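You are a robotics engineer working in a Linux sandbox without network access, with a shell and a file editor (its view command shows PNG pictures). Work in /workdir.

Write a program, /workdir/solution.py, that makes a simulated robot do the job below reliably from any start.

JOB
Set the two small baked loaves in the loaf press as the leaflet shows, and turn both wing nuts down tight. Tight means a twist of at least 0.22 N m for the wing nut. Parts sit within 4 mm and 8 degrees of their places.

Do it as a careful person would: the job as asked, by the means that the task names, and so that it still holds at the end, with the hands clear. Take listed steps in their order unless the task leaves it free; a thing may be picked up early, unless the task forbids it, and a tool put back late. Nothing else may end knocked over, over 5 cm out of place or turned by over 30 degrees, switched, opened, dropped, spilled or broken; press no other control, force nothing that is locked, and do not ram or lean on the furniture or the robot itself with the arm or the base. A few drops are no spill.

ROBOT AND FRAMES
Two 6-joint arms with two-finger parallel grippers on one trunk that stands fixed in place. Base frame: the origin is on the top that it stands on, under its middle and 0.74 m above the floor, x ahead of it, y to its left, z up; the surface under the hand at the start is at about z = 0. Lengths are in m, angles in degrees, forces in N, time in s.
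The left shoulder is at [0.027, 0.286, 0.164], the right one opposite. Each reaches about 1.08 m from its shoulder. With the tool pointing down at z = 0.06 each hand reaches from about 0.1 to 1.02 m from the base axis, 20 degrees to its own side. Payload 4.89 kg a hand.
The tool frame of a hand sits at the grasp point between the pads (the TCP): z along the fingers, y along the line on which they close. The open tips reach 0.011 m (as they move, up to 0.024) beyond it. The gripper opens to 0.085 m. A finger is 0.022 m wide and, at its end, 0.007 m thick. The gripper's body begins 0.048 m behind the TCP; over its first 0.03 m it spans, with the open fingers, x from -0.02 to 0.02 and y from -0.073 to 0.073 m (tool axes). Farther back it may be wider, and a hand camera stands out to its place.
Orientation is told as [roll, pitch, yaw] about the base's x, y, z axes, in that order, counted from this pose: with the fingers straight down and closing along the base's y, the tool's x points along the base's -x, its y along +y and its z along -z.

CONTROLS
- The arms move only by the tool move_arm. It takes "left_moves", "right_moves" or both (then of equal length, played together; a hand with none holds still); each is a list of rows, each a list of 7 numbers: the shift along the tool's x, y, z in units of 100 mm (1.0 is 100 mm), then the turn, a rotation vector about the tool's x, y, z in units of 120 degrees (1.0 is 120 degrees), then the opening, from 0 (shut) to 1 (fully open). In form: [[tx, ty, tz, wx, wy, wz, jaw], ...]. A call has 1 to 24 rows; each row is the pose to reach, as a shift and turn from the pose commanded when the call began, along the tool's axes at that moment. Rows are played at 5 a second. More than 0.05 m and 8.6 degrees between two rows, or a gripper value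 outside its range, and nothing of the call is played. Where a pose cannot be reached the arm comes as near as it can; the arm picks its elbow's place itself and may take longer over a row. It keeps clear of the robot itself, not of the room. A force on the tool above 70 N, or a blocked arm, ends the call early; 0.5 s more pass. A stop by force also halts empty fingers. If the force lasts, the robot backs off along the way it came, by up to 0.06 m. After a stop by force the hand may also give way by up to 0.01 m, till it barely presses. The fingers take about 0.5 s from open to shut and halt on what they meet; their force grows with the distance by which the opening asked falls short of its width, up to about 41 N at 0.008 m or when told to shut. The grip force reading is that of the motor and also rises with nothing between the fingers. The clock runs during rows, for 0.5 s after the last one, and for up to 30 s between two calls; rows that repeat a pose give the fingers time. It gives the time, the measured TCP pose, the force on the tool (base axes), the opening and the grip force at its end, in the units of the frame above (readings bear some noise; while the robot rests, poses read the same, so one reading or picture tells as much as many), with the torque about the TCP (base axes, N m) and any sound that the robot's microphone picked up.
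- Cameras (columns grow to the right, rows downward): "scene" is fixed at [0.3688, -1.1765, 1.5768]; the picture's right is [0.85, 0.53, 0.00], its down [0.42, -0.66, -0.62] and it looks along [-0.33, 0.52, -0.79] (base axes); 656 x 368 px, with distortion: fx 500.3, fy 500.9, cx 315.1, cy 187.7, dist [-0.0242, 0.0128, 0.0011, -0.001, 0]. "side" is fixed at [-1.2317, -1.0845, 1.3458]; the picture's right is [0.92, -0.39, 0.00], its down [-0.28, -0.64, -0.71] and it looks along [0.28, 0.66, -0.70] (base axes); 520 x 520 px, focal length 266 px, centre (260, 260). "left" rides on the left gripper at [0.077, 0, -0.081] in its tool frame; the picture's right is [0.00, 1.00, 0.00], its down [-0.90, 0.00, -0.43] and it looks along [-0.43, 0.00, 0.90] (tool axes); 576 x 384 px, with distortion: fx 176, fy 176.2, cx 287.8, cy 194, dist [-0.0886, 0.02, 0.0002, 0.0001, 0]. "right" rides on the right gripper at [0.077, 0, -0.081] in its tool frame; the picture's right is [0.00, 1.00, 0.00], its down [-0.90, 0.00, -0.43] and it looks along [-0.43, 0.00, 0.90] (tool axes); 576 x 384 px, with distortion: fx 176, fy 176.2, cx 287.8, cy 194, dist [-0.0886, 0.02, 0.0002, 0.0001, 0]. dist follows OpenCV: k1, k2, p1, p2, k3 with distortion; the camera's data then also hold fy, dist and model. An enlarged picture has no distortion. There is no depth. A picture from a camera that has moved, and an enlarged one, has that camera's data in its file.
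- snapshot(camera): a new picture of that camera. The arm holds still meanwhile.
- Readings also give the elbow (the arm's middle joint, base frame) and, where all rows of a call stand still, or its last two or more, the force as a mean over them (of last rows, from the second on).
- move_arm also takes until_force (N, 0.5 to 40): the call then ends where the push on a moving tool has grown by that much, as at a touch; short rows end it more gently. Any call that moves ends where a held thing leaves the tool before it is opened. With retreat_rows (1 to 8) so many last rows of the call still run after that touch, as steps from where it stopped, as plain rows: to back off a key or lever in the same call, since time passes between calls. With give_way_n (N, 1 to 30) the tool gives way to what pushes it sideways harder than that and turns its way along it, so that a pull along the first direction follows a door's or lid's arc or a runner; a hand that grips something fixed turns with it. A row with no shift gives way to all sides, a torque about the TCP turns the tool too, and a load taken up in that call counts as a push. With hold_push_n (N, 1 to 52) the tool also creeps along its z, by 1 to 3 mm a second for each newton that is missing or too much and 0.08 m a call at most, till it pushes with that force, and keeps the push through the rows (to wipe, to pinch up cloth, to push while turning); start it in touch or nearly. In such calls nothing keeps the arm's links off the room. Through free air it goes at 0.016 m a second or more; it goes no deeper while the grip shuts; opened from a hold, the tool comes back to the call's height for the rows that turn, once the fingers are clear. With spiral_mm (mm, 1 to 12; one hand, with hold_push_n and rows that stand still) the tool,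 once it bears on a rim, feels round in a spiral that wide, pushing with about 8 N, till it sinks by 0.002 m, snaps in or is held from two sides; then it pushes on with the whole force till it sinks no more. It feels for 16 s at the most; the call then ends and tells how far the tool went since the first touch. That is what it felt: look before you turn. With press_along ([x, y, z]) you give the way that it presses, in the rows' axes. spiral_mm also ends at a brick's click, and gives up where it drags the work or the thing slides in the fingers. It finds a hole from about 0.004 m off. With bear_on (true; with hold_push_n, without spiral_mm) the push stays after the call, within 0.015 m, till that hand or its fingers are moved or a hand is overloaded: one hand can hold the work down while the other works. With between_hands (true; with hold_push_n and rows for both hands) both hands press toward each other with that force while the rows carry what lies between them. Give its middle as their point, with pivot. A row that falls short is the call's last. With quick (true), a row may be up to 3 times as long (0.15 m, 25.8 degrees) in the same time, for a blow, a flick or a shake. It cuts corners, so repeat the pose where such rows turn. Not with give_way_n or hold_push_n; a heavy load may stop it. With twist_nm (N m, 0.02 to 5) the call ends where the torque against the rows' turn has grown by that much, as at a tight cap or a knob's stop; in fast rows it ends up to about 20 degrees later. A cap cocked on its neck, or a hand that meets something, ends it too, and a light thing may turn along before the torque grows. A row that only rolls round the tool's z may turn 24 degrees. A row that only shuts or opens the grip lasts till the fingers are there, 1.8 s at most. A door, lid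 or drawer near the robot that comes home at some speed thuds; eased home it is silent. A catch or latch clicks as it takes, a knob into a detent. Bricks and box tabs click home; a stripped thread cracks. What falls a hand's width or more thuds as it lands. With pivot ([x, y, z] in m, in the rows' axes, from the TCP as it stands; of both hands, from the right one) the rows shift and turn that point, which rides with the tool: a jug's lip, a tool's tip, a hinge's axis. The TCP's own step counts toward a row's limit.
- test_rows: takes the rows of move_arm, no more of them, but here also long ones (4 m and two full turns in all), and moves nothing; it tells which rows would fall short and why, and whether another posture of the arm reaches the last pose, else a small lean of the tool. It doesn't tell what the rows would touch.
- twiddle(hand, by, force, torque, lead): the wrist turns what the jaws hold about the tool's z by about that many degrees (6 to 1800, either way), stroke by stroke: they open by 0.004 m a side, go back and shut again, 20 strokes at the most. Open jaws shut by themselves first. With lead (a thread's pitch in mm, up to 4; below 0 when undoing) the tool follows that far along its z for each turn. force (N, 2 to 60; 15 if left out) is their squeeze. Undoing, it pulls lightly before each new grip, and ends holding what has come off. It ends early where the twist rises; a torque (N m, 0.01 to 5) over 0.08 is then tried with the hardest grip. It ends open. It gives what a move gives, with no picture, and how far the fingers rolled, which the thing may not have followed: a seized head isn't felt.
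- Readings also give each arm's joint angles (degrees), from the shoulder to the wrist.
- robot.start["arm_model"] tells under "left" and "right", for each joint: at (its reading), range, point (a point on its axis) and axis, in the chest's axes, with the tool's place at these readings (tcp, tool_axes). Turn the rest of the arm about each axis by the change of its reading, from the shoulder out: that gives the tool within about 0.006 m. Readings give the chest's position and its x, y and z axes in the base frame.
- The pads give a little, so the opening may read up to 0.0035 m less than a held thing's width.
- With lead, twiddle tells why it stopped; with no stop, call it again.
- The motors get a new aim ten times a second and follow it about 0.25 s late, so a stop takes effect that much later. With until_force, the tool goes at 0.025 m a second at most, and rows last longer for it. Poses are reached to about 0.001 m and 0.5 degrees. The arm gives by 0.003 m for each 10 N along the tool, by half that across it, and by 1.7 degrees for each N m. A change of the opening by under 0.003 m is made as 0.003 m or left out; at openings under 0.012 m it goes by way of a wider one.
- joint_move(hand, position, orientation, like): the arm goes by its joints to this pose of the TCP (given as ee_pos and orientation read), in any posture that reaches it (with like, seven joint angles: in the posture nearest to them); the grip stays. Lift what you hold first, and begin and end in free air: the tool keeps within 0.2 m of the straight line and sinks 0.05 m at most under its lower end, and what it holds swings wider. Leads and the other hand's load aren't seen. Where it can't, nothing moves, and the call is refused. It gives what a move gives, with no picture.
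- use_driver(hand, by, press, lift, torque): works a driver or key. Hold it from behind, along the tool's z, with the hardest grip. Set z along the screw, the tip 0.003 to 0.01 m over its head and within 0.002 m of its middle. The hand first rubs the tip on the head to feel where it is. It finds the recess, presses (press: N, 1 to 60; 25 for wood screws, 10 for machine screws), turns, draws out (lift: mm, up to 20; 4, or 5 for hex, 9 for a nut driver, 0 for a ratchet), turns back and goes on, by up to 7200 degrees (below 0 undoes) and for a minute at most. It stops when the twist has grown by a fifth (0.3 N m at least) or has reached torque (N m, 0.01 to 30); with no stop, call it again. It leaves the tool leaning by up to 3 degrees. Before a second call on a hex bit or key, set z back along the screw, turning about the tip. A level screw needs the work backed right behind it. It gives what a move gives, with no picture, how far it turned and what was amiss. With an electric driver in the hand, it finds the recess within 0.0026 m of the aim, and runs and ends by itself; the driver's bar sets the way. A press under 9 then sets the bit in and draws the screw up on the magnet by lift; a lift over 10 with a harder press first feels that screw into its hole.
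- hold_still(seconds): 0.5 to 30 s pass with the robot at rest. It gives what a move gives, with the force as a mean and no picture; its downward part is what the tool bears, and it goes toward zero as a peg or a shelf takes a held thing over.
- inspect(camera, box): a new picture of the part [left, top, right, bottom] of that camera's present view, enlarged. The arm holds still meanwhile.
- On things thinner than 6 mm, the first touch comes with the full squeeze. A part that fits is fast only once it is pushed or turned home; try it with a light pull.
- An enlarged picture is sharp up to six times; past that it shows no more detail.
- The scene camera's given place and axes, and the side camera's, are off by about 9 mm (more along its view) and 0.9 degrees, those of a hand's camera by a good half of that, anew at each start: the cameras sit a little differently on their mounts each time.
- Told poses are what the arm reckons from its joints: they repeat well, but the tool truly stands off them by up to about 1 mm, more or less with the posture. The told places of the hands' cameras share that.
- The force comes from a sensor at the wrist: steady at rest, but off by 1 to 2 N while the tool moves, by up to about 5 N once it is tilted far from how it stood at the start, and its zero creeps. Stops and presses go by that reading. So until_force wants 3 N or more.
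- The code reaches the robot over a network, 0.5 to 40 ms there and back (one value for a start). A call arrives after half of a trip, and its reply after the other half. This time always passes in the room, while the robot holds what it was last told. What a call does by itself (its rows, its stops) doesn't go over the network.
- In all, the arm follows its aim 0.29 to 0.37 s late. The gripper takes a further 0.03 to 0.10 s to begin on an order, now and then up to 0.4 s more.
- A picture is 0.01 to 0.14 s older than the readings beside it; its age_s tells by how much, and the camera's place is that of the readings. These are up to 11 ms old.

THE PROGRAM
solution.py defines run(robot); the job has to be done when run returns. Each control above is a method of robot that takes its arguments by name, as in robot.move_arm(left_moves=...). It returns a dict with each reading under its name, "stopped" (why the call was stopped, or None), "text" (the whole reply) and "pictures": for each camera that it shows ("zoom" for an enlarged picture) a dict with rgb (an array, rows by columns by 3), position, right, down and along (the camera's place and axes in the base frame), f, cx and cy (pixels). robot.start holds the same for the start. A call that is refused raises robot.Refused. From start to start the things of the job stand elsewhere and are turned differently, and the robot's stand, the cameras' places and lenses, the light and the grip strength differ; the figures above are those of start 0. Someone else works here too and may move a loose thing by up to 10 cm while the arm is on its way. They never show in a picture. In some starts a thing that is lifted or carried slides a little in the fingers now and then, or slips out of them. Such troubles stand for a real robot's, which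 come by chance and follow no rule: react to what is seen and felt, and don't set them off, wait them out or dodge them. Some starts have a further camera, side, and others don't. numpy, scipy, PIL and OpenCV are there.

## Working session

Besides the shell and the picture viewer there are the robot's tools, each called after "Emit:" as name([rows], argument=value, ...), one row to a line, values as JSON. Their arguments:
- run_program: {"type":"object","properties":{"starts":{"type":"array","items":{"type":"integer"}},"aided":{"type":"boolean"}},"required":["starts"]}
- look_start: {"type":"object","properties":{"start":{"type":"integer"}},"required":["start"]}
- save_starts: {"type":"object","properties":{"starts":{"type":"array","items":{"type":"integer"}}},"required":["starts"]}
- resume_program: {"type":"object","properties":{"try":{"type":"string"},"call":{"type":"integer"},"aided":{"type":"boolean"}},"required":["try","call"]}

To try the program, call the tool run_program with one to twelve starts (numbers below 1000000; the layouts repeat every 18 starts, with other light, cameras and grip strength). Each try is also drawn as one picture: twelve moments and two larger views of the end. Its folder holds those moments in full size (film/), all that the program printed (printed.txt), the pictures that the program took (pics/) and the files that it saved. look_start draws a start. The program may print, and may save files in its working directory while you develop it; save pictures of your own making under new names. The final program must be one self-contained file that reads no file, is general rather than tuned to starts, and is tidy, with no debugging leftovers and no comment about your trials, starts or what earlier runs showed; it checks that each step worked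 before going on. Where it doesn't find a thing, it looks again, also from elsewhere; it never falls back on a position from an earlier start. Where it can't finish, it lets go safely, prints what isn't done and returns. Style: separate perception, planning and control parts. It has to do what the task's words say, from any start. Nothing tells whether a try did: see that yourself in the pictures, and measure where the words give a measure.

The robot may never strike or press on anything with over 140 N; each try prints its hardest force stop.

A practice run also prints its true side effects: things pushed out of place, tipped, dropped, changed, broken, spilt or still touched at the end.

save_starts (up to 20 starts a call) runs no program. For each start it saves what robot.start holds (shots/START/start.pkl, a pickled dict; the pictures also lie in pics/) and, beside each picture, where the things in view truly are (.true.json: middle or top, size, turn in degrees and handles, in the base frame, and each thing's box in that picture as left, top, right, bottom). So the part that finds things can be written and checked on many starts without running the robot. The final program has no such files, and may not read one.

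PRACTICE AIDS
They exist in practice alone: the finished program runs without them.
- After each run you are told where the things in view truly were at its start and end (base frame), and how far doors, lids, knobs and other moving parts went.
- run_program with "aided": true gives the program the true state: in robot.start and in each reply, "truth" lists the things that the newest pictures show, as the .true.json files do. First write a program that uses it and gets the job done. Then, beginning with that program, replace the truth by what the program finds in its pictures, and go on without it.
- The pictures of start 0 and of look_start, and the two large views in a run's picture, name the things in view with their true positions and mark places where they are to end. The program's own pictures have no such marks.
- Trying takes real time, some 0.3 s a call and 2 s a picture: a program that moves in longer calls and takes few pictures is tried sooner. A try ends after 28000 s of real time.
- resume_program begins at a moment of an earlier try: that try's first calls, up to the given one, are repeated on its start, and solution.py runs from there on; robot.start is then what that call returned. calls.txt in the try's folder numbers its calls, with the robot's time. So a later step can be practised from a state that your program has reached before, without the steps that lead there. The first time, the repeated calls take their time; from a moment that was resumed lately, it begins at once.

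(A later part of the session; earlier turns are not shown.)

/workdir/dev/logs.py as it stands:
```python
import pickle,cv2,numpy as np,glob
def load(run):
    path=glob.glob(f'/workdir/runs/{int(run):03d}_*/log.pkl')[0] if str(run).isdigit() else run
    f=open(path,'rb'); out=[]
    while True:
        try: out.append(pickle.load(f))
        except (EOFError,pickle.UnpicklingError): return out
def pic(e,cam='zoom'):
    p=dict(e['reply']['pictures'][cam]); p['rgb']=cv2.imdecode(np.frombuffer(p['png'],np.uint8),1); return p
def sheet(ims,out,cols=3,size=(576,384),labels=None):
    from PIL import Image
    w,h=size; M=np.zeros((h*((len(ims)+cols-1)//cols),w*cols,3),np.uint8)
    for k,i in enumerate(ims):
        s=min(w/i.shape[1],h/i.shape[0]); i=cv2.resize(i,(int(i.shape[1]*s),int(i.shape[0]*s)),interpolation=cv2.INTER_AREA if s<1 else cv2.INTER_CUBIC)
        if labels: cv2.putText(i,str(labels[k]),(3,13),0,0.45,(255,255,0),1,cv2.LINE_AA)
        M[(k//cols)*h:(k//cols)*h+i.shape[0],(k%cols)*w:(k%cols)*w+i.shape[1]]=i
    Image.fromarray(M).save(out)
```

```bash
cd /workdir && cat src/e_finder.py; cat /tmp/t3.py; cat dev/sv.py dev/dv.py
```

```text
# ======================================================================================
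# Perception: finding the board and the parts
# ======================================================================================

class Plan:
    """A level grid over a region (x from, x to, y from, y to), on which views can be laid together."""

    def __init__(self, region, step):
        self.step = step
        self.x, self.y = np.meshgrid(np.arange(*region[:2], step), np.arange(*region[2:], step))

    def points(self, z):
        return np.stack([self.x, self.y, z + 0 * self.x], -1)

    def material(self, views, name, z):
        """The mean likelihood of a material at a height, and how many views show each cell."""
        total, count = np.zeros(self.x.shape, np.float32), np.zeros(self.x.shape, np.float32)
        for view in views:
            pixels = view.project(self.points(z))[0]
            shown = sample(view.open_pixels().astype(np.uint8), pixels) > 0
            total += shown * sample(view.material(name), pixels)
            count += shown
        return total / np.maximum(count, 1), count

    def stencil(self, shape, T, band):
        """A filter that takes the mean over a shape's footprint, less the mean over a band round it."""
        half = int((np.abs(transform(T, shape.corners)[:, :2]).max() + band) / self.step) + 2
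        inside = np.zeros((2 * half + 1, 2 * half + 1), np.uint8)
        for piece in shape.pieces:
            outline = np.rint(8 * (transform(T, piece)[:, :2] / self.step + half)).astype(np.int32)
            cv2.fillConvexPoly(inside, cv2.convexHull(outline), 1, shift=3)
        around = band_round(inside, band / self.step)
        return (inside / inside.sum() - around / around.sum()).astype(np.float32)


def band_round(mask, width):
    gaps = cv2.distanceTransform(1 - mask, cv2.DIST_L2, 3)
    return (gaps > 0) & (gaps <= max(width, 1.5))


def board_hue(views):
    """The hue of the green board as one camera shows it."""
    hues = np.vstack([view.hues()[view.filled][::23] for view in views])
    green = np.array(PLAIN_GREEN)
    for reach in (0.22, 0.15, 0.1, 0.1):
        near = np.linalg.norm(hues - green, axis=1) < reach
        if near.any():
            green = np.median(hues[near], 0)
    return green


def find_board(views, region):
    """The pose of the green board, with its y pointing away from the robot, or None."""
    plan = Plan(region, 3 * MM)
    height = 2 * BOARD_SOLID.half[2]
    green = ndimage.binary_opening(plan.material(views, "green", height)[0] > 0.6, iterations=3)
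    if green.sum() * plan.step ** 2 < BOARD_SOLID.half[0] * BOARD_SOLID.half[1]:
        return None
    corners = cv2.boxPoints(cv2.minAreaRect(np.c_[plan.x[green], plan.y[green]].astype(np.float32))).astype(float)
    length = max(corners[1] - corners[0], corners[2] - corners[1], key=np.linalg.norm)
    guess = shift(*corners.mean(0)) @ turn(EZ, heading(length * -np.sign(length[1])))
    return fit_shape(BOARD_SHAPE, guess, views, 14 * MM, belief([0.02, 0.02, 0.5 * MM], [0.05, 0.05, 3]), 0.8 * MM).pose


def find_leaflet(views, board):
    """The pose of the leaflet that stands behind the board."""
    hold = belief([0.03, 0.03, 0.5 * MM], [0.3, 0.3, 3])
    fits = [fit_shape(LEAFLET_SHAPE, board @ shift(x=along) @ LEAFLET_BEHIND_BOARD, views, 16 * MM, hold, 1 * MM)
            for along in (0, -0.025, 0.025)]
    return max(fits, key=lambda fit: fit.score).pose


class Ground:
    """The table top and the level slabs on it, on which parts come to rest."""

    def __init__(self, slabs):
        self.slabs = slabs

    def heights(self, points):
        heights = np.zeros(points.shape[:-1])
        for slab in self.slabs:
            local = np.abs((points - slab.frame[:3, 3]) @ slab.frame[:3, :3])
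            over = (local[..., :2] < slab.half[:2]).all(-1)
            heights = np.where(over, np.maximum(heights, slab.frame[2, 3] + slab.half[2]), heights)
        return heights

    def resting(self, kind, T):
        """The poses in which a part may rest at a place: level, and leaning over a slab's edge."""
        middle, points = transform(T, kind.middle), transform(T, kind.skin)
        poses = [(moved(T, EZ * (self.heights(middle) - points[:, 2].min())), True)]
        for slab in self.slabs:
            local = transform(inverse(slab.frame), middle)[:2]
            side = np.argmax(np.abs(local) - slab.half[:2])
            if abs(abs(local[side]) - slab.half[side]) < kind.radius:
                hinge = np.cross(EZ, slab.frame[:3, side] * np.sign(local[side]))
                leaning = [self._leaning(kind, T, middle, hinge, tilt) for tilt in range(3, 34, 2)]
                mismatch, leant = min(leaning, key=lambda entry: entry[0])
                if mismatch < 2.5 * MM:
                    poses.append((leant, False))
        return poses

    def _leaning(self, kind, T, middle, hinge, tilt):
        T = shift(*middle) @ turn(hinge, tilt) @ shift(*-middle) @ T
        points = transform(T, kind.skin)
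        heights = self.heights(points)
        lifts, high = heights - points[:, 2], heights == heights.max()
        mismatch = abs(lifts[high].max() - lifts[~high].max()) if not high.all() else np.inf
        return mismatch, moved(T, EZ * lifts.max())


def colour_contrast(kind, T, views):
    """How much more of the part's material its silhouette holds than a band round it."""
    contrasts = []
    for view in views:
        pixels, depth = view.project(transform(T, kind.shape.corners))
        band = 4 * MM * view.f / depth.mean()
        low, high = (np.clip(end, 0, view.size).astype(int) for end in (pixels.min(0) - band, pixels.max(0) + band + 2))
        if (high - low).min() > 4:
            window = np.s_[low[1]:high[1], low[0]:high[0]]
            inside, shown = view.silhouette(kind.shape, T, low, high - low), view.open_pixels()[window]
            likely = view.material(kind.material)[window]
            within, around = likely[shown & (inside > 0)], likely[shown & band_round(inside, band)]
            if len(around) > 20 and len(within) > 0.3 * inside.sum() > 0:
                contrasts.append(within.mean() - around.mean())
    return float(np.mean(contrasts)) if contrasts else 0.0


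def resting_belief(T, level, rolls=False, spread=8 * MM):
    """What is known beforehand of a part that rests at about a pose."""
    hold = belief([spread, spread, 0.5 * MM], [0.5, 0.5, 20]) if level else belief([spread, spread, 4 * MM], [7, 7, 20])
    if rolls and level:
        axis = T[:3, 2]
        hold[3:, 3:] = belief(1, [0.7, 15, 20], pose(np.c_[unit(np.cross(axis, EZ)), axis, EZ]))[3:, 3:]
    return hold


def judged_fit(kind, guess, views, reach, hold):
    """A fit whose score also counts the colours within its silhouette."""
    fit = fit_shape(kind.shape, guess, views, reach, hold)
    if fit.score > 0:
        fit.score = 0.6 * fit.score + 0.4 * min(1.0, colour_contrast(kind, fit.pose, views) / 0.8)
    return fit


class Finder:
    """Searches views for the parts of one kind: first by colour and footprint, then by their edges."""
    GOOD_SCORE = 0.45
    LEAST_CONTRAST = 0.12

    def __init__(self, views, ground, region, taken):
        self.views, self.ground, self.region, self.taken = views, ground, region, list(taken)

    def find(self, kind, count):
        """Up to count parts that lie outside the taken solids, the surest first."""
        found = []
        for usual in (True, False):
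            rests = [rest for rest in kind.rests if rest.usual == usual]
            if rests and len(found) < count:
                fits = [self._best_fit(kind, guesses) for guesses in self._places(kind, rests, count + 2)]
                for fit in sorted(fits, key=lambda fit: -fit.score):
                    thing = Thing(kind, fit.pose)
                    if len(found) < count and fit.score > self.GOOD_SCORE and self._free(thing.middle[None])[0]:
                        thing.score = fit.score
                        found.append(thing)
                        self.taken += thing.solids()
        return found

    def _free(self, points):
        return np.min([solid.distances(points) for solid in self.taken] + [np.ones(len(points))], 0) > 4 * MM

    def _places(self, kind, rests, most):
        """For each of the likeliest places, the (rest, pose) guesses that suit the colours there."""
        plan = Plan(self.region, 3 * MM if kind.radius > 0.04 else 1.5 * MM)
        guesses, responses = [], []
        for rest in rests:
            height = np.ptp(transform(rest.tip, kind.shape.pieces[0])[:, 2])
            levels = self.ground.heights(plan.points(0)) + rest.raised + 0.7 * height
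            likely = plan.material(self.views, kind.material, levels)[0]
            for yaw in np.arange(0, max(rest.period, 1), kind.yaw_step):
                guesses.append((rest, kind.lying(rest, yaw)))
                responses.append(cv2.filter2D(likely, -1, plan.stencil(kind.shape, guesses[-1][1], 8 * MM)))
        responses = np.array(responses) * self._free(plan.points(levels).reshape(-1, 3)).reshape(levels.shape)
        places = []
        while len(places) < most and responses.max() > self.LEAST_CONTRAST:
            peak = np.unravel_index(responses.max(0).argmax(), levels.shape)
            gaps = np.hypot(plan.x - plan.x[peak], plan.y - plan.y[peak])
            near = gaps < 8 * MM
            local, x, y = responses[:, near], plan.x[near], plan.y[near]
            order = np.argsort(-local.max(1))[:3 if kind.radius > 0.04 else None]
            places.append([(guesses[k][0], shift(x[local[k].argmax()], y[local[k].argmax()]) @ guesses[k][1]) for k in order])
            responses[:, gaps < min(1.2 * kind.radius, 0.05)] = 0
        return places

    def _best_fit(self, kind, guesses):
        place = guesses[0][1][:3, 3]
        views = [view for view in self.views if view.covers(view.project(place)[0])] or self.views
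        fits = [judged_fit(kind, moved(T, EZ * rest.raised), views, 6 * MM, resting_belief(T, level, rest.rolls))
                for rest, guess in guesses for T, level in self.ground.resting(kind, guess)]
        return max(fits, key=lambda fit: fit.score)
exec(open('/workdir/dev/sv.py').read())
import pickle,sys
mounts=pickle.load(open('/workdir/dev/mounts.pkl','rb'))
NAMES={'base':'base','bar':'bar','mould':'mould','plate':'plate','loaf':'baked loaf','spacer':'spacer','washer':'washer','wing nut':'nut'}
REG=(0.05,0.64,-0.48,0.53)
def errs(th,TR):
    c=min((t for t in TR if NAMES[th.kind.name] in t['name']),key=lambda t:np.linalg.norm(th.middle-t['centre']))
    tilt=angle(th.pose[:3,2],EZ); tilt=min(tilt,180-tilt) if th.kind.flips else tilt
    dy=(heading(th.pose[:3,0])-c['yaw']+90)%180-90 if th.kind.turns==2 else 0
    return (th.middle-c['centre'])*1e3,dy,tilt-c['tilt']
ims=[]
for s in map(int,sys.argv[1:]):
    sv,cal,C=survey_of(s); TR=truth_of(s); t0=time.time()
    for h in HANDS:
        V=[v for v in sv if v.hand==h]; g=board_hue(V)
        for v in V: v.green=g; v.camera=v.tool@mounts[s,h]
    board=find_board(sv,REG); leaf=find_leaflet(sv,board)
    for v in sv: v.block_by(v.blockers+[(LEAFLET_SHAPE,leaf)])
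    tb=[t for t in TR if 'leaflet' in t['name']][0]
    print(s,'board',board[:3,3].round(4),round(heading(board[:3,0]),1),'leaf',(leaf[:3,3]-tb['centre']).round(4),round(angle(leaf[:3,2],EZ),1),'t',round(time.time()-t0,1))
    taken=[LEAFLET_SOLID.at(leaf)]+[drum_solid(170,0,200).at(shift(.06,y)) for y in(-.42,.42)]+[drum_solid(100,0,200)]
    F=Finder(sv,Ground([BOARD_SOLID.at(board)]),REG,taken); things=[]; line=''
    for k in KINDS:
        t0=time.time(); f=F.find(k,k.count); things+=f; line+=f' {k.name[:3]}[{time.time()-t0:.0f}s]'
        for th in f:
            e,dy,dt=errs(th,TR); bad=np.linalg.norm(e)>2.5 or abs(dy)>4 or abs(dt)>4
            line+=f' {th.score:.2f}'+(f'!{e.round(0)}{dy:.0f}/{dt:.0f}' if bad else '')
        if len(f)<k.count: line+=' MISSING'
    print(line)
    for v in sv[:2]: ims.append(draw(v,[(t.kind.shape,t.pose) for t in things]+[(BOARD_SHAPE,board)]))
sheet(ims[:4],'/tmp/g.png',2,(950,630))
exec(open('/workdir/dev/dv.py').read())
import json,time
def truth_of(start):
    out={}
    for c in ('scene','left','right','side'):
        try:
            for t in json.load(open(f'/workdir/shots/{start%18}/pics/000_{c}.true.json'))['things']: out[(t['name'],round(t['centre'][0],2),round(t['centre'][1],2))]=t
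        except FileNotFoundError: pass
    return list(out.values())
class FakeRobot: pass
def load_views(path):
    L=load(path); r=FakeRobot(); st=dict(L[0]['reply']); st['pictures']={c:pic(L[0],c) for c in st['pictures']}; r.start=st
    arms=Arms(r); C={h:HandCamera(arms,h) for h in HANDS}; out=[]
    for s in shots(L):
        if s['hand'] not in HANDS: continue
        p=s['pic']; c=C[s['hand']]; tool=pose(c._told_axes(p)@c.told_axes.T,s['ee'][:3,3])
        v=View(p['rgb'],p['f'],(p['cx']-.5,p['cy']-.5),tool,c.mount); v.gap,v.hand,v.tag,v.n=s['gap'],s['hand'],s['tag'],s['n']; v.blockers=[(hand_shape(v.gap),tool)]; out.append(v)
    return out,C,L
def survey_of(start):
    V,C,L=load_views(glob.glob(f'/workdir/runs/008_start{start}/log.pkl')[0])
    S=[v for v in V if v.tag=='survey']; sv=[]
    for k in range(0,len(S),4):
        w=stitched(S[k:k+4]); w.hand=S[k].hand; w.blockers=S[k].blockers; sv.append(w)
    return sv,[v for v in V if v.tag=='cal'],C
STARTS=[18,19,20,21,22,23,24,25,26,30,31,33]
def top(view,z=0.012,res=1e-3,ext=(0.03,0.66,-0.48,0.54)):
    X,Y=np.meshgrid(np.arange(ext[1],ext[0],-res),np.arange(ext[3],ext[2],-res),indexing='ij')
    px=view.project(np.stack([X,Y,X*0+z],-1))[0]; im=sample(view.rgb,px); im[~view.covers(px)]=0; return im
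import sys; sys.path.insert(0,'/workdir/dev')
import glob
for _f in sorted(glob.glob('/workdir/src/[a-z]_*.py')): exec(compile(open(_f).read(),_f,'exec'))
from logs import *
np.set_printoptions(precision=4,suppress=True,linewidth=200)
R0=np.diag([-1.,1,-1])
def rpy2R(o): return Rotation.from_euler('xyz',o,degrees=True).as_matrix()@R0
def told(p):
    u,_,v=np.linalg.svd(np.array([p['right'],p['down'],p['along']]).T); return pose(u@v,p['position'])
def shots(L):
    prev=L[0]['reply']; out=[]
    for e in L:
        if 'left_ee_pos' in e['reply']: prev=e['reply']
        if e['name']=='inspect':
            p=pic(e); h=e['kw']['camera']
            out.append(dict(n=e['n'],tag=e['tag'],hand=h,pic=p,told=told(p),ee=pose(rpy2R(prev[h+'_orientation']),prev[h+'_ee_pos']) if h in('left','right') else None,gap=prev.get(h+'_finger_gap'),truth=e['reply'].get('truth'),box=e['kw']['box']))
    return out
def draw(view,items,scale=1,crop=None):
    im=cv2.resize(view.rgb,None,fx=scale,fy=scale,interpolation=cv2.INTER_CUBIC)
    for k,(shape,T) in enumerate(items):
        P=transform(T,shape.outline(transform(inverse(T),view.eye))[0]); P=P[view.sees(P)]
        for u in (view.project(P)[0]+0.5)*scale-0.5: cv2.circle(im,tuple(np.round(u*16).astype(int)),12,[(255,0,0),(0,0,255),(255,0,255)][k%3],-1,cv2.LINE_AA,4)
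    return im
def ortho(view,T,ext,res=0.1e-3,grid=5):
    """rectify onto plane z=0 of frame T; ext in mm (x0,x1,y0,y1); y up"""
    xs=np.arange(ext[0]*1e-3,ext[1]*1e-3,res); ys=np.arange(ext[3]*1e-3,ext[2]*1e-3,-res)
    X,Y=np.meshgrid(xs,ys); im=sample(view.rgb,view.project(transform(T,np.stack([X,Y,0*X],-1)))[0])
    if grid:
        for x in range(int(np.ceil(ext[0]/grid))*grid,int(ext[1])+1,grid):
            for y in range(int(np.ceil(ext[2]/grid))*grid,int(ext[3])+1,grid):
                u,v=int(round((x-ext[0])*1e-3/res)),int(round((ext[3]-y)*1e-3/res)); cv2.drawMarker(im,(u,v),(255,0,0),0,5)
                if y==int(np.ceil(ext[2]/grid))*grid: cv2.putText(im,str(x),(u-8,im.shape[0]-4),0,0.35,(255,255,0),1,cv2.LINE_AA)
                if x==int(np.ceil(ext[0]/grid))*grid: cv2.putText(im,str(y),(1,v+4),0,0.35,(255,255,0),1,cv2.LINE_AA)
    return im
_t=np.radians(25.5)
MOUNT0=pose(np.array([[0,1,0],[-np.cos(_t),0,-np.sin(_t)],[-np.sin(_t),0,np.cos(_t)]]).T,[0.077,0,-0.081])
def camof(s,c,mode='ee'):
    C=s['told']
    if mode=='ee': C=pose(C[:3,:3]@MOUNT0[:3,:3].T,s['ee'][:3,3])@MOUNT0
    return C@nudged(np.eye(4),c)
def viewof(s,c,mode='ee',off=-0.5):
    return View(s['pic']['rgb'],s['pic']['f'],(s['pic']['cx']+off,s['pic']['cy']+off),camof(s,c,mode),np.eye(4))
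def adjust(items,c,free_cam=True,mode='ee',widths=(2,1,.6,.4,.3,.3),off=-0.5,fscale=False):
    """items: dict(make,dims,free,T,hold(6 sigmas),shots)"""
    from scipy.spatial import cKDTree
    c=c.copy(); extra=np.zeros(3)
    for width in widths:
        n=9+sum(6+len(i['free']) for i in items); N=np.zeros((n,n)); b=np.zeros(n); k=9; res=[]
        N[:6,:6]+=np.eye(6)*(1 if free_cam else 1e18); N[6:9,6:9]+=np.eye(3)*(1e-3 if fscale else 1e18)
        for it in items:
            sh=it['make'](**it['dims']); pert=[it['make'](**{**it['dims'],f:it['dims'][f]+0.02}) for f in it['free']]; T=it['T']; m_=6+len(pert); rr=[]
            for s in it['shots']:
                v=viewof(s,c,mode,off); v.centre=v.centre+extra[:2]; v.f*=1+extra[2]; v.blockers=it.get('block',lambda s:[])(s)
                m=EdgeMatch(v,sh,T,(2.5*width+.5)*MM)
                if not m.count: continue
                P,g,w,way,sc=m.pull(T,width*MM); C=v.camera; J=np.zeros((len(g),n))
                J[:,:6]=np.c_[-way@C[:3,:3],-np.cross(P-C[:3,3],way)@C[:3,:3]]
                J[:,6:8]=m.normals*m.scale[:,None]; J[:,8]=((m.pixels-v.centre)*m.normals).sum(1)*m.scale
                J[:,k:k+6]=np.c_[way,np.cross(P-T[:3,3],way)]
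                for j,ps in enumerate(pert):
                    Q=ps.outline(transform(inverse(T),v.eye))[0]; d,ix=cKDTree(Q).query(m.local)
                    D=(Q[ix]-m.local)/0.02; D[d>0.1e-3]=0; J[:,k+6+j]=((D@T[:3,:3].T)*way).sum(1)
                N+=J.T*w@J*1e7; b+=J.T*w@g*1e7; rr.append(sc.mean())
            res.append(np.round(rr,2))
            N[k:k+6,k:k+6]+=np.diag(1/np.square(it.get('hold',[.01,.01,.01,1e-6,1e-6,.1]))); N[k+6:k+m_,k+6:k+m_]+=np.eye(m_-6)*1; k+=m_
        x=np.linalg.solve(N,b); c+=x[:6]; extra+=x[6:9]; k=9
        for it in items:
            it['T']=nudged(it['T'],x[k:k+6])
            for j,f in enumerate(it['free']): it['dims'][f]+=float(x[k+6+j])
            k+=6+len(it['free'])
    print('cam',c[:3]*1e3,np.degrees(c[3:]),extra)
    for it,r in zip(items,res): print(it['make'].__name__,it['T'][:3,3]*1e3,round(heading(it['T'][:3,0]),2),{k:round(v,2) for k,v in it['dims'].items()},r)
    return c
```

```bash
cd /workdir && cat src/m_kinematics.py src/n_room.py src/o_paths.py src/s_arms.py dev/build.py dev/rec.py dev/logs.py dev/e6.py
```

```text
# ======================================================================================
# Planning: the arms' kinematics and the room that they take
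# ======================================================================================

def spins(axis, radians):
    """Rotation matrices about one axis, for an array of angles."""
    K = np.cross(axis, np.eye(3)).T
    a = np.asarray(radians)[..., None, None]
    return np.eye(3) + np.sin(a) * K + (1 - np.cos(a)) * (K @ K)


def swing(axis, a, b):
    """The angles in radians about the axis that take directions a towards directions b."""
    return np.arctan2(np.cross(a, b) @ axis, (a * b).sum(-1) - (a @ axis) * (b @ axis))


def rotated(R, v):
    return (R @ np.asarray(v)[..., None])[..., 0]


class Kinematics:
    """Closed-form model of a six-joint arm with its elbow up, from the axes that the robot tells."""
    WRIST_BENDS = (20, 160)
    JOINT_MARGIN = 3.0

    def __init__(self, model, chest):
        self.joints = [i for i, axis in enumerate(model["axis"]) if np.any(axis)]
        self.rest = np.array(model["at"])[self.joints]
        self.limits = np.array(model["range"])[self.joints] + [self.JOINT_MARGIN, -self.JOINT_MARGIN]
        self.limits[4] = self.WRIST_BENDS
        self.points = transform(chest, np.array(model["point"])[self.joints])
        self.axes = unit(np.array(model["axis"])[self.joints] @ chest[:3, :3].T)
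        self.tool = chest @ pose(Rotation.from_matrix(np.array(model["tool_axes"]).T).as_matrix(), model["tcp"])
        self.wrist = self.points[4] + self.axes[4] * ((self.points[5] - self.points[4]) @ self.axes[4])
        self.link_of_ball, self.balls = self._link_balls()

    def _link_balls(self):
        foot, shoulder, elbow, hinge, knuckle = self.points[:5]
        inward = unit(knuckle - hinge)
        upper = elbow + inward * ((shoulder - elbow) @ inward)
        links = [(0, foot, shoulder, 0.07, 3), (1, shoulder, upper, 0.066, 9), (2, upper, elbow, 0.068, 3),
                 (2, elbow, hinge, 0.052, 9), (2, hinge - 0.015 * inward, knuckle, 0.05, 4),
                 (3, knuckle - 0.02 * unit(self.wrist - knuckle), self.wrist, 0.05, 4)]
        owners = np.concatenate([[link] * count for link, *_, count in links])
        return owners, np.vstack([string_of_balls(*link[1:]) for link in links])

    def motions(self, angles):
        """How each link has moved from its rest, for rows of joint angles: shape (rows, 6, 4, 4)."""
        turns = np.radians(np.atleast_2d(angles) - self.rest)
        chain = np.tile(np.eye(4), (len(turns), 6, 1, 1))
        for i in range(6):
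            R = spins(self.axes[i], turns[:, i])
            chain[:, i, :3, :3], chain[:, i, :3, 3] = R, self.points[i] - R @ self.points[i]
            if i:
                chain[:, i] = chain[:, i - 1] @ chain[:, i]
        return chain

    def poses(self, angles):
        return self.motions(angles)[:, 5] @ self.tool

    def link_centres(self, angles):
        motions = self.motions(angles)[:, self.link_of_ball]
        return rotated(motions[..., :3, :3], self.balls[:, :3]) + motions[..., :3, 3]

    def solve(self, poses):
        """Joint angles for a stack of tool poses, and which of them the arm reaches."""
        (foot, shoulder, elbow, hinge), (up, side, _, hinge_axis, bend_axis, roll_axis) = self.points[:4], self.axes
        motion = poses @ inverse(self.tool)
        R = motion[:, :3, :3]
        wrist = R @ self.wrist + motion[:, :3, 3] - foot
        height, offset = wrist @ up, (self.wrist - foot) @ side
        ahead = np.cross(side, up) * np.sign(np.cross(side, up) @ (self.wrist - foot))
        reach_squared = (wrist ** 2).sum(1) - height ** 2 - offset ** 2
        planar = np.sqrt(np.abs(reach_squared))[:, None] * ahead + offset * side + height[:, None] * up
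        pan = swing(up, planar, wrist)
        R = spins(up, -pan) @ R
        pitch = swing(side, bend_axis, np.cross(side, R @ roll_axis) * np.sign(np.cross(side, roll_axis) @ bend_axis))
        R = spins(side, -pitch) @ R
        bend = swing(bend_axis, roll_axis, R @ roll_axis)
        roll = swing(roll_axis, bend_axis, spins(bend_axis, -bend) @ R @ bend_axis)
        span = foot + planar - spins(side, pitch) @ (self.wrist - hinge) - shoulder
        upper, fore, span = (v - (v @ side)[..., None] * side for v in (elbow - shoulder, hinge - elbow, span))
        cosine = ((span ** 2).sum(1) - upper @ upper - fore @ fore) / (2 * np.linalg.norm(upper) * np.linalg.norm(fore))
        flex = np.arccos(np.clip(cosine, -1, 1)) - swing(side, upper, fore)
        lift = swing(side, upper + spins(side, flex) @ fore, span)
        turns = np.c_[pan, lift, flex, (pitch - lift - flex) * np.sign(hinge_axis @ side), bend, roll]
        middle = self.limits.mean(1)
        angles = (self.rest + np.degrees(turns) - middle + 180) % 360 - 180 + middle
        within = ((angles >= self.limits[:, 0]) & (angles <= self.limits[:, 1])).all(1)
        return angles, within & (reach_squared > 0.05 ** 2) & (np.abs(cosine) < 0.97)


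def finger_reach(gap):
    """How far the finger tips stand beyond the TCP at an opening."""
    return np.sqrt(0.0575 ** 2 - (gap / 2 - 0.0057) ** 2) - 0.033


def hand_balls(gap):
    """Balls that fill the gripper at an opening, in the tool frame: those of its body, then the fingers'."""
    y, z = gap / 2 / MM, finger_reach(gap) / MM
    body = [(0, 0, -120, 42), (0, 0, -155, 41), (0, 0, -190, 41), (0, 0, -225, 44), (0, 0, -260, 46),
            (80, 0, -99, 20), (52, 0, -115, 13), (-42, 0, -96, 18), (-42, 0, -112, 18),
            (0, 9, -68, 21), (0, -9, -68, 21), (0, 24, -88, 21), (0, -24, -88, 21)]
    finger = [(x, y + 3.5, z - back, 3.7) for x in (-7.5, 0, 7.5) for back in (3.7, 10, 17, 25, 33)]
    finger += [(x, y + out, z, 0) for x in (-10.5, 10.5) for out in (0, 7)]
    finger += [(0, y + 7, z - back, 7) for back in (13, 24, 35)]
    for x in (-1, 1):
        finger += list(string_of_balls((5 * x, y + 25, z - 51), (5 * x, 61, -85), 10, 4))
        finger += list(string_of_balls((11 * x, y + 9, z - 46), (11 * x, 13, -77), 9, 4))
    return MM * np.array(body), MM * np.vstack([finger, np.array(finger) * [1, -1, 1, 1]])


class Room:
    """The solids and balls that a moving arm has to keep clear of."""
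    FAR = 0.03

    def __init__(self, solids, balls):
        self.solids, self.balls = solids, balls

    def clearance(self, centres, radii):
        """For each row of balls, its least distance from anything in the room, up to FAR."""
        gaps = np.minimum(centres[..., 2] - radii, self.FAR)
        low, high = centres.min((0, 1)) - radii.max() - self.FAR, centres.max((0, 1)) + radii.max() + self.FAR
        radii = np.broadcast_to(radii, gaps.shape)
        for solid in self.solids:
            if (solid.low < high).all() and (solid.high > low).all():
                near = centres[..., 2] - radii < solid.high[2] + self.FAR
                gaps[near] = np.minimum(gaps[near], solid.distances(centres[near]) - radii[near])
        for ball in self.balls:
            if (ball[:3] - ball[3] < high).all() and (ball[:3] + ball[3] > low).all():
                gaps = np.minimum(gaps, np.linalg.norm(centres - ball[:3], axis=-1) - ball[3] - radii)
        return gaps.min(1)


def placed_balls(poses, balls):
    return np.einsum("nij,mj->nmi", poses[:, :3, :3], balls[:, :3]) + poses[:, None, :3, 3]


class Reach:
    """Tells where one arm can go in a room."""
    ARM_MARGIN = 8 * MM
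    BODY_MARGIN = 2 * MM

    def __init__(self, kinematics, room):
        self.kinematics, self.room = kinematics, room

    def check(self, poses, gap, load=None):
        """Joint angles and clearances of a stack of tool poses; the clearance is -1 where out of reach."""
        arm = self.kinematics
        angles, reached = arm.solve(poses)
        clearance = np.where(reached, Room.FAR, -1.0)
        body, fingers = hand_balls(gap)
        body = body + [0, 0, 0, self.BODY_MARGIN]
        for balls in (fingers, body, load):
            alive = clearance > 0
            if balls is not None and alive.any():
                gaps = self.room.clearance(placed_balls(poses[alive], balls), balls[:, 3])
                clearance[alive] = np.minimum(clearance[alive], gaps)
        alive = clearance > 0
        if alive.any():
            links, radii = arm.link_centres(angles[alive]), arm.balls[:, 3] + self.ARM_MARGIN
            moving, inner = arm.link_of_ball > 0, np.flatnonzero(arm.link_of_ball < 3)[:-4]
            hand = np.vstack([body, fingers[::6]] + ([] if load is None else [load[::4]]))
            own = np.linalg.norm(placed_balls(poses[alive], hand)[:, :, None] - links[:, None, inner], axis=-1)
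            own = (own - hand[:, 3:] - radii[inner]).min((1, 2))
            clearance[alive] = np.minimum.reduce([clearance[alive], own, self.room.clearance(links[:, moving], radii[moving])])
        return angles, clearance


def eased(rows):
    """Shares of a way, row by row, that start and end at half speed."""
    steps = np.ones(int(np.ceil(max(rows, 1))) + 1)
    steps[[0, -1]] = 0.5
    return np.cumsum(steps) / steps.sum()


def straight(A, B, step=ROW_STEP):
    return list(blend(A, B, eased(max(distance(A, B) / step, turn_between(A, B) / ROW_TURN))))


def by_joints(kinematics, first, last):
    """Rows of tool poses along the way on which all joints turn evenly."""
    probe = kinematics.poses(np.linspace(first, last, 13))
    rate = max(max(distance(A, B) / ROW_STEP, turn_between(A, B) / ROW_TURN) for A, B in zip(probe, probe[1:]))
    return list(kinematics.poses(first + (last - first) * eased(12 * rate)[:, None]))


def nearest_on_path(path, T):
    """The pose on a path of rows that is nearest to T."""
    best = []
    for A, B in zip(path, path[1:]):
        way, offset = (difference(end, A) * [1, 1, 1, 0.1, 0.1, 0.1] for end in (B, T))
        share = np.clip(offset @ way / max(way @ way, 1e-12), 0, 1)
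        best.append((np.linalg.norm(offset - share * way), blend(A, B, [share])[0]))
    return min(best, key=lambda entry: entry[0])[1]


# ======================================================================================
# Control: moving the arms and taking pictures
# ======================================================================================

class Arms:
    """Both arms. Keeps the latest readings, and the poses and openings that were commanded."""
    ROWS_PER_CALL = 20

    def __init__(self, robot):
        self.robot, self.reading = robot, robot.start
        self.aim = {hand: self.pose(hand) for hand in HANDS}
        self.opening = {hand: min(self.gap(hand), FULL_OPENING) for hand in HANDS}

    def pose(self, hand):
        rotation = Rotation.from_euler("xyz", self.reading[f"{hand}_orientation"], degrees=True).as_matrix()
        return pose(rotation, self.reading[f"{hand}_ee_pos"]) @ DOWN

    def angles(self, hand):
        return np.array(self.reading[f"{hand}_joint angles"])

    def gap(self, hand):
        return self.reading[f"{hand}_finger_gap"]

    def squeeze(self, hand):
        return self.reading[f"{hand}_grip_force"]

    def force(self, hand):
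        return np.array(self.reading[f"{hand}_contact_force"])

    def torque(self, hand):
        return np.array(self.reading[f"{hand}_ft_torque"])

    def play(self, paths, **options):
        """Plays a list of tool poses for each given hand. Returns why it was stopped, or None."""
        length = max(len(path) for path in paths.values())
        paths = {hand: list(path) + [path[-1]] * (length - len(path)) for hand, path in paths.items()}
        for part in np.array_split(np.arange(length), -(-length // self.ROWS_PER_CALL)):
            stopped = self._call({hand: [path[i] for i in part] for hand, path in paths.items()}, options)
            if stopped:
                return stopped
        return None

    def _call(self, paths, options):
        moves = {f"{hand}_moves": [self._row(hand, T) for T in path] for hand, path in paths.items()}
        self.reading = self.robot.move_arm(**moves, **options)
        stopped = self.reading["stopped"]
        for hand, path in paths.items():
            if stopped and "on the row's line" in stopped:
                self.aim[hand] = nearest_on_path([self.aim[hand]] + path, self.pose(hand))
            elif stopped or "hold_push_n" in options:
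                self.aim[hand] = self.pose(hand)
            else:
                self.aim[hand] = path[-1]
        return stopped

    def _row(self, hand, T):
        step = inverse(self.aim[hand]) @ T
        row = np.r_[step[:3, 3] / 0.1, np.degrees(rotation_vector(step)) / 120, self.opening[hand] / FULL_OPENING]
        return row.tolist()

    def go(self, hand, target, step=0.03, **options):
        """Moves the tool straight to a pose."""
        return self.play({hand: straight(self.aim[hand], target, step)}, **options)

    def set_jaws(self, hand, opening):
        self.opening[hand] = float(np.clip(opening, 0, FULL_OPENING))
        return self.play({hand: [self.aim[hand]]})

    def rest(self, seconds=0.5):
        self.reading = self.robot.hold_still(seconds=seconds)

    def settle(self, *hands):
        """Lets free hands come to rest, and corrects the record of their commanded poses."""
        self.rest()
        for hand in hands:
            self.aim[hand] = blend(self.aim[hand], self.pose(hand), [0.4])[0]


class HandCamera:
    """The camera on one hand, with the mount that places it on the tool."""
    SHARP_ZOOM = 6

    def __init__(self, arms, hand):
        self.arms, self.hand = arms, hand
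        picture = arms.robot.start["pictures"][hand]
        self.size = np.array(picture["rgb"].shape[1::-1])
        self.lens = np.array([[picture["f"], 0, picture["cx"]], [0, picture.get("fy", picture["f"]), picture["cy"]], [0, 0, 1]])
        self.distortion = np.array(picture.get("dist", np.zeros(5)), float)
        self.mount = inverse(arms.pose(hand)) @ pose(self._told_axes(picture), picture["position"])
        self.told_axes = self.mount[:3, :3]

    @staticmethod
    def _told_axes(picture):
        return Rotation.from_matrix(np.array([picture["right"], picture["down"], picture["along"]]).T).as_matrix()

    def enlarge(self, middle, zoom):
        """A view of the part of the picture round a pixel."""
        half = self.size / 2 / np.clip(zoom, 1, self.SHARP_ZOOM)
        middle = np.clip(middle, half, self.size - half)
        box = np.round(np.r_[middle - half, middle + half]).astype(int).tolist()
        picture = self.arms.robot.inspect(camera=self.hand, box=box)["pictures"]["zoom"]
        tool = pose(self._told_axes(picture) @ self.told_axes.T, self.arms.pose(self.hand)[:3, 3])
        return View(picture["rgb"], picture["f"], (picture["cx"] - 0.5, picture["cy"] - 0.5), tool, self.mount)

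    def _pixel_box(self, points, border):
        local = transform(inverse(self.arms.pose(self.hand) @ self.mount), points)
        local[:, 2] = np.maximum(local[:, 2], 0.02)
        local[:, :2] = np.clip(local[:, :2], -2 * local[:, 2:], 2 * local[:, 2:])
        pixels = cv2.projectPoints(local, np.zeros(3), np.zeros(3), self.lens, self.distortion)[0][:, 0]
        return np.clip(pixels.min(0) - border, 0, self.size), np.clip(pixels.max(0) + border, 0, self.size)

    def look_at(self, points, tiles=1):
        """The most enlarged view that shows all the points, stitched from tiles x tiles pictures."""
        low, high = self._pixel_box(points, border=5)
        span = np.maximum(high - low, 1) / tiles
        zoom = (self.size / (span + 6 * (tiles > 1))).min()
        views = [self.enlarge(low + span * (np.array(place) + 0.5), zoom) for place in np.ndindex(tiles, tiles)]
        return views[0] if tiles == 1 else stitched(views)
"""build.py [extra.py ...]: solution.py = src/* (+ recorder and extras for dev)"""
import glob,sys,re
s=''.join(open(f).read() for f in sorted(glob.glob('/workdir/src/[a-z]_*.py')))
s=re.sub(r'\n{4,}','\n\n\n',s)
if len(sys.argv)>1:
    s+='\n\n'+open('/workdir/dev/rec.py').read()
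    for f in sys.argv[1:]: s+='\n\n'+open(f).read()
open('/workdir/solution.py','w').write(s); compile(s,'solution.py','exec'); print(s.count('\n'),'lines')
class Recorder:
    """dev only: logs every call and reply to log.pkl (pictures as PNG bytes)"""
    def __init__(s,robot):
        s._r=robot; s.start=robot.start; s.Refused=robot.Refused; s.f=open('log.pkl','wb'); s.tag=None; s.n=0
        s._put('start',{},robot.start)
    def _put(s,name,kw,r):
        import pickle,cv2
        q={k:v for k,v in r.items() if k!='pictures'}
        q['pictures']={c:{**{k:v for k,v in p.items() if k!='rgb'},'png':cv2.imencode('.png',p['rgb'])[1].tobytes()} for c,p in r.get('pictures',{}).items()}
        pickle.dump(dict(name=name,kw=kw,reply=q,tag=s.tag,n=s.n),s.f); s.f.flush(); s.n+=1
    def __getattr__(s,name):
        def call(**kw):
            r=getattr(s._r,name)(**kw); s._put(name,kw,r); return r
        return call
import pickle,cv2,numpy as np,glob
def load(run):
    path=glob.glob(f'/workdir/runs/{int(run):03d}_*/log.pkl')[0] if str(run).isdigit() else run
    f=open(path,'rb'); out=[]
    while True:
        try: out.append(pickle.load(f))
        except (EOFError,pickle.UnpicklingError): return out
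def pic(e,cam='zoom'):
    p=dict(e['reply']['pictures'][cam]); p['rgb']=cv2.imdecode(np.frombuffer(p['png'],np.uint8),1); return p
def sheet(ims,out,cols=3,size=(576,384),labels=None):
    from PIL import Image
    w,h=size; M=np.zeros((h*((len(ims)+cols-1)//cols),w*cols,3),np.uint8)
    for k,i in enumerate(ims):
        s=min(w/i.shape[1],h/i.shape[0]); i=cv2.resize(i,(int(i.shape[1]*s),int(i.shape[0]*s)),interpolation=cv2.INTER_AREA if s<1 else cv2.INTER_CUBIC)
        if labels: cv2.putText(i,str(labels[k]),(3,13),0,0.45,(255,255,0),1,cv2.LINE_AA)
        M[(k//cols)*h:(k//cols)*h+i.shape[0],(k%cols)*w:(k%cols)*w+i.shape[1]]=i
    Image.fromarray(M).save(out)
def tool_at(p,yaw,lean=0): return shift(*p)@turn(EZ,yaw)@turn(EY,lean)@DOWN
def run(robot):
    import time
    t0=time.time()
    robot=Recorder(robot); arms=Arms(robot); s=robot.start
    chest=pose(np.array(s['chest axes']).T,s['chest position'])
    K={h:Kinematics(s['arm_model'][h],chest) for h in HANDS}; C={h:HandCamera(arms,h) for h in HANDS}
    def way(h,T):
        q,ok=K[h].solve(np.array([arms.aim[h],T]))
        if not ok[1]: print('unreachable',h,T[:3,3],q[1])
        return by_joints(K[h],q[0],q[1])
    for k,(x,yl,yr) in enumerate(((0.46,0.19,-0.13),(0.26,0.27,-0.22))):
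        st=arms.play({'left':way('left',tool_at((x,yl,0.37),-90)),'right':way('right',tool_at((x,yr,0.37),90))}); arms.settle(*HANDS)
        if st: print(st)
        robot.tag='survey'
        for h in HANDS:
            ys=(-0.02,0.52) if h=='left' else (-0.47,0.08)
            C[h].look_at(np.array([[x,y,0.02] for x in (0.08,0.62) for y in ys]),tiles=2)
    tr={}
    for e in (s,robot.snapshot(camera='scene')):
        for t in e['truth']: tr[t['name']]=t
    bar=tr['press bar']; b=np.array(bar['centre']); pts=b+np.array([[x,y,0] for x in(-.03,.09) for y in(-.15,.15)])
    for h,sg in (('left',1),('right',-1)):
        o=HANDS[h=='left']
        arms.play({o:way(o,tool_at((0.38,-sg*0.5,0.33),sg*90))})
        for yaw,lean,dist in ((-90,25,.26),(-20,-25,.24),(20,30,.24),(90,10,.26)):
            R=turn(EZ,sg*yaw)@turn(EY,lean)@DOWN
            T=moved(R,b-R[:3,:3]@np.array([0.077,0,dist-0.081]))
            st=arms.play({h:way(h,T)}); arms.settle(h)
            if st: print(st)
            robot.tag='cal'; C[h].look_at(pts); robot.tag=None
    print('real',time.time()-t0,'sim',arms.reading['t'])
```

```bash
cd /workdir; cat lst.py; cat dev/e5.py; python3 lst.py 1 2
```

```text
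import json,pickle,sys
for s in map(int,sys.argv[1:]):
    d=pickle.load(open(f'shots/{s}/start.pkl','rb'))
    print('==',s,d['left_ee_pos'],d['left_orientation'],d['right_ee_pos'],d['right_orientation'],d['chest position'],d['chest axes'][0],list(d['pictures']))
    t=json.load(open(f'shots/{s}/pics/000_scene.true.json'))['things']
    for x in sorted(t,key=lambda x:x['name']):
        print('  ',x['name'].ljust(20),x['centre'],x['size'],x['yaw'],x['tilt'],x['foot_top_z'],{k:v for k,v in x.items() if k not in('name','centre','size','yaw','tilt','foot_top_z','box')} or '')
def run(robot):
    robot=Recorder(robot); x=X(robot)
    x.go('right',[0.35,-0.5,0.33],[0,0,0])
    h='left'
    x.go(h,[0.33,0.1,0.25],[0,0,0])
    x.go(h,[0.297,0.015,0.10],[0,0,-90],jaw=0.6); x.go(h,[0.297,0.015,0.038],[0,0,-90]); x.still(h)
    x.rel(h,jaw=0); x.go(h,[0.297,0.015,0.19],[0,0,-90])
    x.go(h,[0.195,0.015,0.185],[0,0,-90]); x.go(h,[0.195,0.015,0.18],[0,0,-90]); x.still(h)
    x.rel(h,[0,0,-0.025],n=5,until_force=6)
    for d in ([1,0],[-2,0],[1,1],[0,-2],[0,1]):
        x.rel(h,[d[0]*.001,d[1]*.001,0],say=False); x.rel(h,[0,0,-0.022],n=8,until_force=6)
        z=x.pose(h)[0][2]; x.rel(h,[0,0,0.155-z],n=2,say=False)
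    x.rel(h,[0,0,-0.022],n=8,until_force=6)
    x.rel(h,n=3,hold_push_n=10,spiral_mm=2); print(x.last['text'][:400].split('left_ee')[0],x.last['text'].split('chest axes')[1]); print(x.truth(h,'bar'),x.truth(h,'base'))
    x.rel(h,jaw=0.55); x.rel(h,[0,0,0.08],n=3); print(x.truth(h,'bar'))
    # washer
    x.go(h,[0.37,0.135,0.2],[0,0,-90],jaw=0.45); x.go(h,[0.37,0.135,0.07],[0,0,-90]); x.go(h,[0.37,0.135,0.040],[0,0,-90])
    x.rel(h,jaw=0); x.go(h,[0.37,0.135,0.2],[0,0,-90]); x.go(h,[0.195,0.12,0.2],[0,0,-90]);x.go(h,[0.195,0.12,0.19],[0,0,-90])
    x.rel(h,[0,0,-0.045],n=10,until_force=5)
    x.rel(h,jaw=0.45); x.rel(h,[0,0,0.06],n=3); print(x.truth(h,'washer'))
    # nut by the wing tips
    x.go(h,[0.37,0.015,0.2],[0,0,0],jaw=0.62); x.go(h,[0.37,0.015,0.07],[0,0,0]); x.go(h,[0.37,0.015,0.040],[0,0,0])
    x.rel(h,jaw=0); x.go(h,[0.37,0.015,0.2],[0,0,0]); x.go(h,[0.195,0.12,0.2],[0,0,0]);x.go(h,[0.195,0.12,0.19],[0,0,0]); x.still(h)
    x.rel(h,[0,0,-0.04],n=16,until_force=5); x.still(h); robot.inspect(camera=h,box=[205,160,370,270]); print(x.truth(h,'nut'))
    for k in range(2):
        x.rel(h,w=[0,0,-90],n=8,hold_push_n=5); print(x.last['text'].split('chest axes')[1])
    x.rel(h,jaw=0.62); x.rel(h,w=[0,0,180],n=8); robot.inspect(camera=h,box=[205,160,370,270]); print(x.truth(h,'nut'))
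    for k in range(8):
        x.rel(h,jaw=0,say=False); x.rel(h,[0,0,-0.000625],w=[0,0,-180],n=12,twist_nm=0.25); st=x.last['stopped']; print(x.truth(h,'nut')[0],x.truth(h,'base'))
        if st: break
        x.rel(h,jaw=0.62,say=False); x.rel(h,w=[0,0,180],n=8,say=False)
    x.still(h); print(x.last['text']); robot.inspect(camera=h,box=[205,160,370,270])
    x.rel(h,jaw=0.62); x.rel(h,[0,0,0.08],n=3); x.go(h,[0.3,0.3,0.3],[0,0,-90]); x.go(h,[0.3,0.4,0.3],[0,0,0])
    # loaf
    h='right'
    x.go(h,[0.35,-0.326,0.15],[0,0,64]); x.go(h,[0.35,-0.326,0.058],[0,0,64]); x.still(h)
    for g in (0.043,0.042,0.040,0.038,0.035,0.030):
        x.rel(h,jaw=0.06/0.085,say=False); x.go(h,[0.35,-0.326,0.058],[0,0,64]); x.rel(h,jaw=g/0.085); x.rel(h,[0,0,0.02],n=3); x.still(h); print(g,x.truth(h,'loaf')[0]); robot.inspect(camera=h,box=[190,130,385,260]); x.go(h,[0.35,-0.326,0.059],[0,0,64])
    x.rel(h,jaw=0.8); x.rel(h,[0,0,0.05],n=3); robot.inspect(camera=h,box=[190,130,385,260]); x.rel(h,[0,0,0.15],n=4)
    # base by one post
    x.go(h,[0.195,-0.13,0.22],[0,0,0],jaw=0.6); x.go(h,[0.195,-0.005,0.22],[0,0,90]); x.go(h,[0.195,-0.005,0.139],[0,0,90]); x.rel(h,jaw=0); x.rel(h,[0,0,0.003],n=2);  x.still(h); print(x.truth(h,'base')); x.rel(h,[0,0,-0.003],n=2); x.rel(h,jaw=0.6);x.rel(h,[0,0,0.1],n=3)
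== 1 [0.5471, 0.1248, 0.2731] [0.0, 0.0, 0.0] [0.6283, -0.4202, 0.338] [0.0, 0.0, 0.0] [0.0001, 0.0, 0.1639] [1.0, 0.0, 0.0] ['scene', 'right', 'left', 'side']
   black washer         [0.47, 0.185, 0.022] [0.024, 0.024, 0.004] -90.0 0 [0.02, 0.024] 
   black washer         [0.47, 0.13, 0.022] [0.024, 0.024, 0.004] -90.0 0 [0.02, 0.024] 
   green board          [0.365, 0.045, 0.013] [0.68, 0.31, 0.025] -90.0 0 [0.0, 0.025] 
   loaf press leaflet   [0.625, 0.045, 0.133] [0.42, 0.193, 0.265] -90.0 0 [0.0, 0.265] 
   press bar            [0.397, 0.045, 0.019] [0.284, 0.032, 0.014] -90.0 0 [0.012, 0.026] 
   press base           [0.218, 0.041, 0.078] [0.29, 0.1, 0.137] -178.0 1 [0.008, 0.149] 
   press mould          [0.49, 0.323, 0.039] [0.092, 0.058, 0.054] -78.0 0 [0.012, 0.066] 
   press mould          [0.382, 0.362, 0.039] [0.092, 0.058, 0.054] 86.0 0 [0.012, 0.066] 
   pressing plate       [0.473, -0.11, 0.027] [0.083, 0.049, 0.029] -90.0 0 [0.012, 0.041] 
   pressing plate       [0.492, -0.262, 0.027] [0.083, 0.049, 0.029] 144.0 0 [0.012, 0.041] 
   small baked loaf     [0.373, -0.275, 0.032] [0.082, 0.048, 0.04] -38.0 0 [0.012, 0.052] 
   small baked loaf     [0.182, -0.109, 0.02] [0.082, 0.048, 0.04] 94.0 0 [0.0, 0.04] 
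   wing nut             [0.334, -0.165, 0.021] [0.042, 0.017, 0.021] 89.0 90 [0.012, 0.029] 
   wing nut             [0.378, -0.175, 0.021] [0.042, 0.017, 0.021] 34.0 90 [0.012, 0.029] 
   wooden spacer        [0.309, 0.405, 0.015] [0.032, 0.032, 0.03] -107.0 0 [0.0, 0.03] 
   wooden spacer        [0.193, 0.347, 0.015] [0.032, 0.032, 0.03] 116.0 0 [0.0, 0.03] 
== 2 [0.5443, 0.1399, 0.3385] [0.0, -0.1, 0.1] [0.5579, -0.2708, 0.3426] [0.0, 0.0, 0.0] [0.0, 0.0003, 0.1639] [1.0, 0.0, 0.0] ['scene', 'right', 'left', 'side']
   black washer         [0.42, 0.235, 0.022] [0.024, 0.024, 0.004] -90.0 0 [0.02, 0.024] 
   black washer         [0.42, 0.18, 0.022] [0.024, 0.024, 0.004] -90.0 0 [0.02, 0.024] 
   green board          [0.315, 0.095, 0.013] [0.68, 0.31, 0.025] -90.0 0 [0.0, 0.025] 
   loaf press leaflet   [0.575, 0.095, 0.133] [0.42, 0.193, 0.265] -90.0 0 [0.0, 0.265] 
   press bar            [0.347, 0.095, 0.019] [0.284, 0.032, 0.014] -90.0 0 [0.012, 0.026] 
   press base           [0.245, 0.095, 0.08] [0.29, 0.1, 0.137] -90.0 0 [0.012, 0.149] 
   press mould          [0.415, 0.34, 0.039] [0.092, 0.058, 0.054] -92.0 0 [0.012, 0.066] 
   press mould          [0.32, 0.34, 0.039] [0.092, 0.058, 0.054] -88.0 0 [0.012, 0.066] 
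   pressing plate       [0.423, -0.06, 0.027] [0.083, 0.049, 0.029] -90.0 0 [0.012, 0.041] 
   pressing plate       [0.457, -0.204, 0.027] [0.083, 0.049, 0.029] 70.0 0 [0.012, 0.041] 
   small baked loaf     [0.33, -0.268, 0.027] [0.082, 0.048, 0.04] 136.0 12 [-0.002, 0.057] 
   small baked loaf     [0.131, -0.025, 0.02] [0.082, 0.048, 0.04] 85.0 0 [0.0, 0.04] 
   wing nut             [0.346, -0.089, 0.021] [0.042, 0.017, 0.021] 97.0 90 [0.012, 0.029] 
   wing nut             [0.418, 0.08, 0.021] [0.042, 0.017, 0.021] -35.0 90 [0.012, 0.029] 
   wooden spacer        [0.256, 0.296, 0.027] [0.032, 0.032, 0.03] -90.0 0 [0.012, 0.042] 
   wooden spacer        [0.161, 0.299, 0.027] [0.032, 0.032, 0.03] -81.0 0 [0.012, 0.042] 
```

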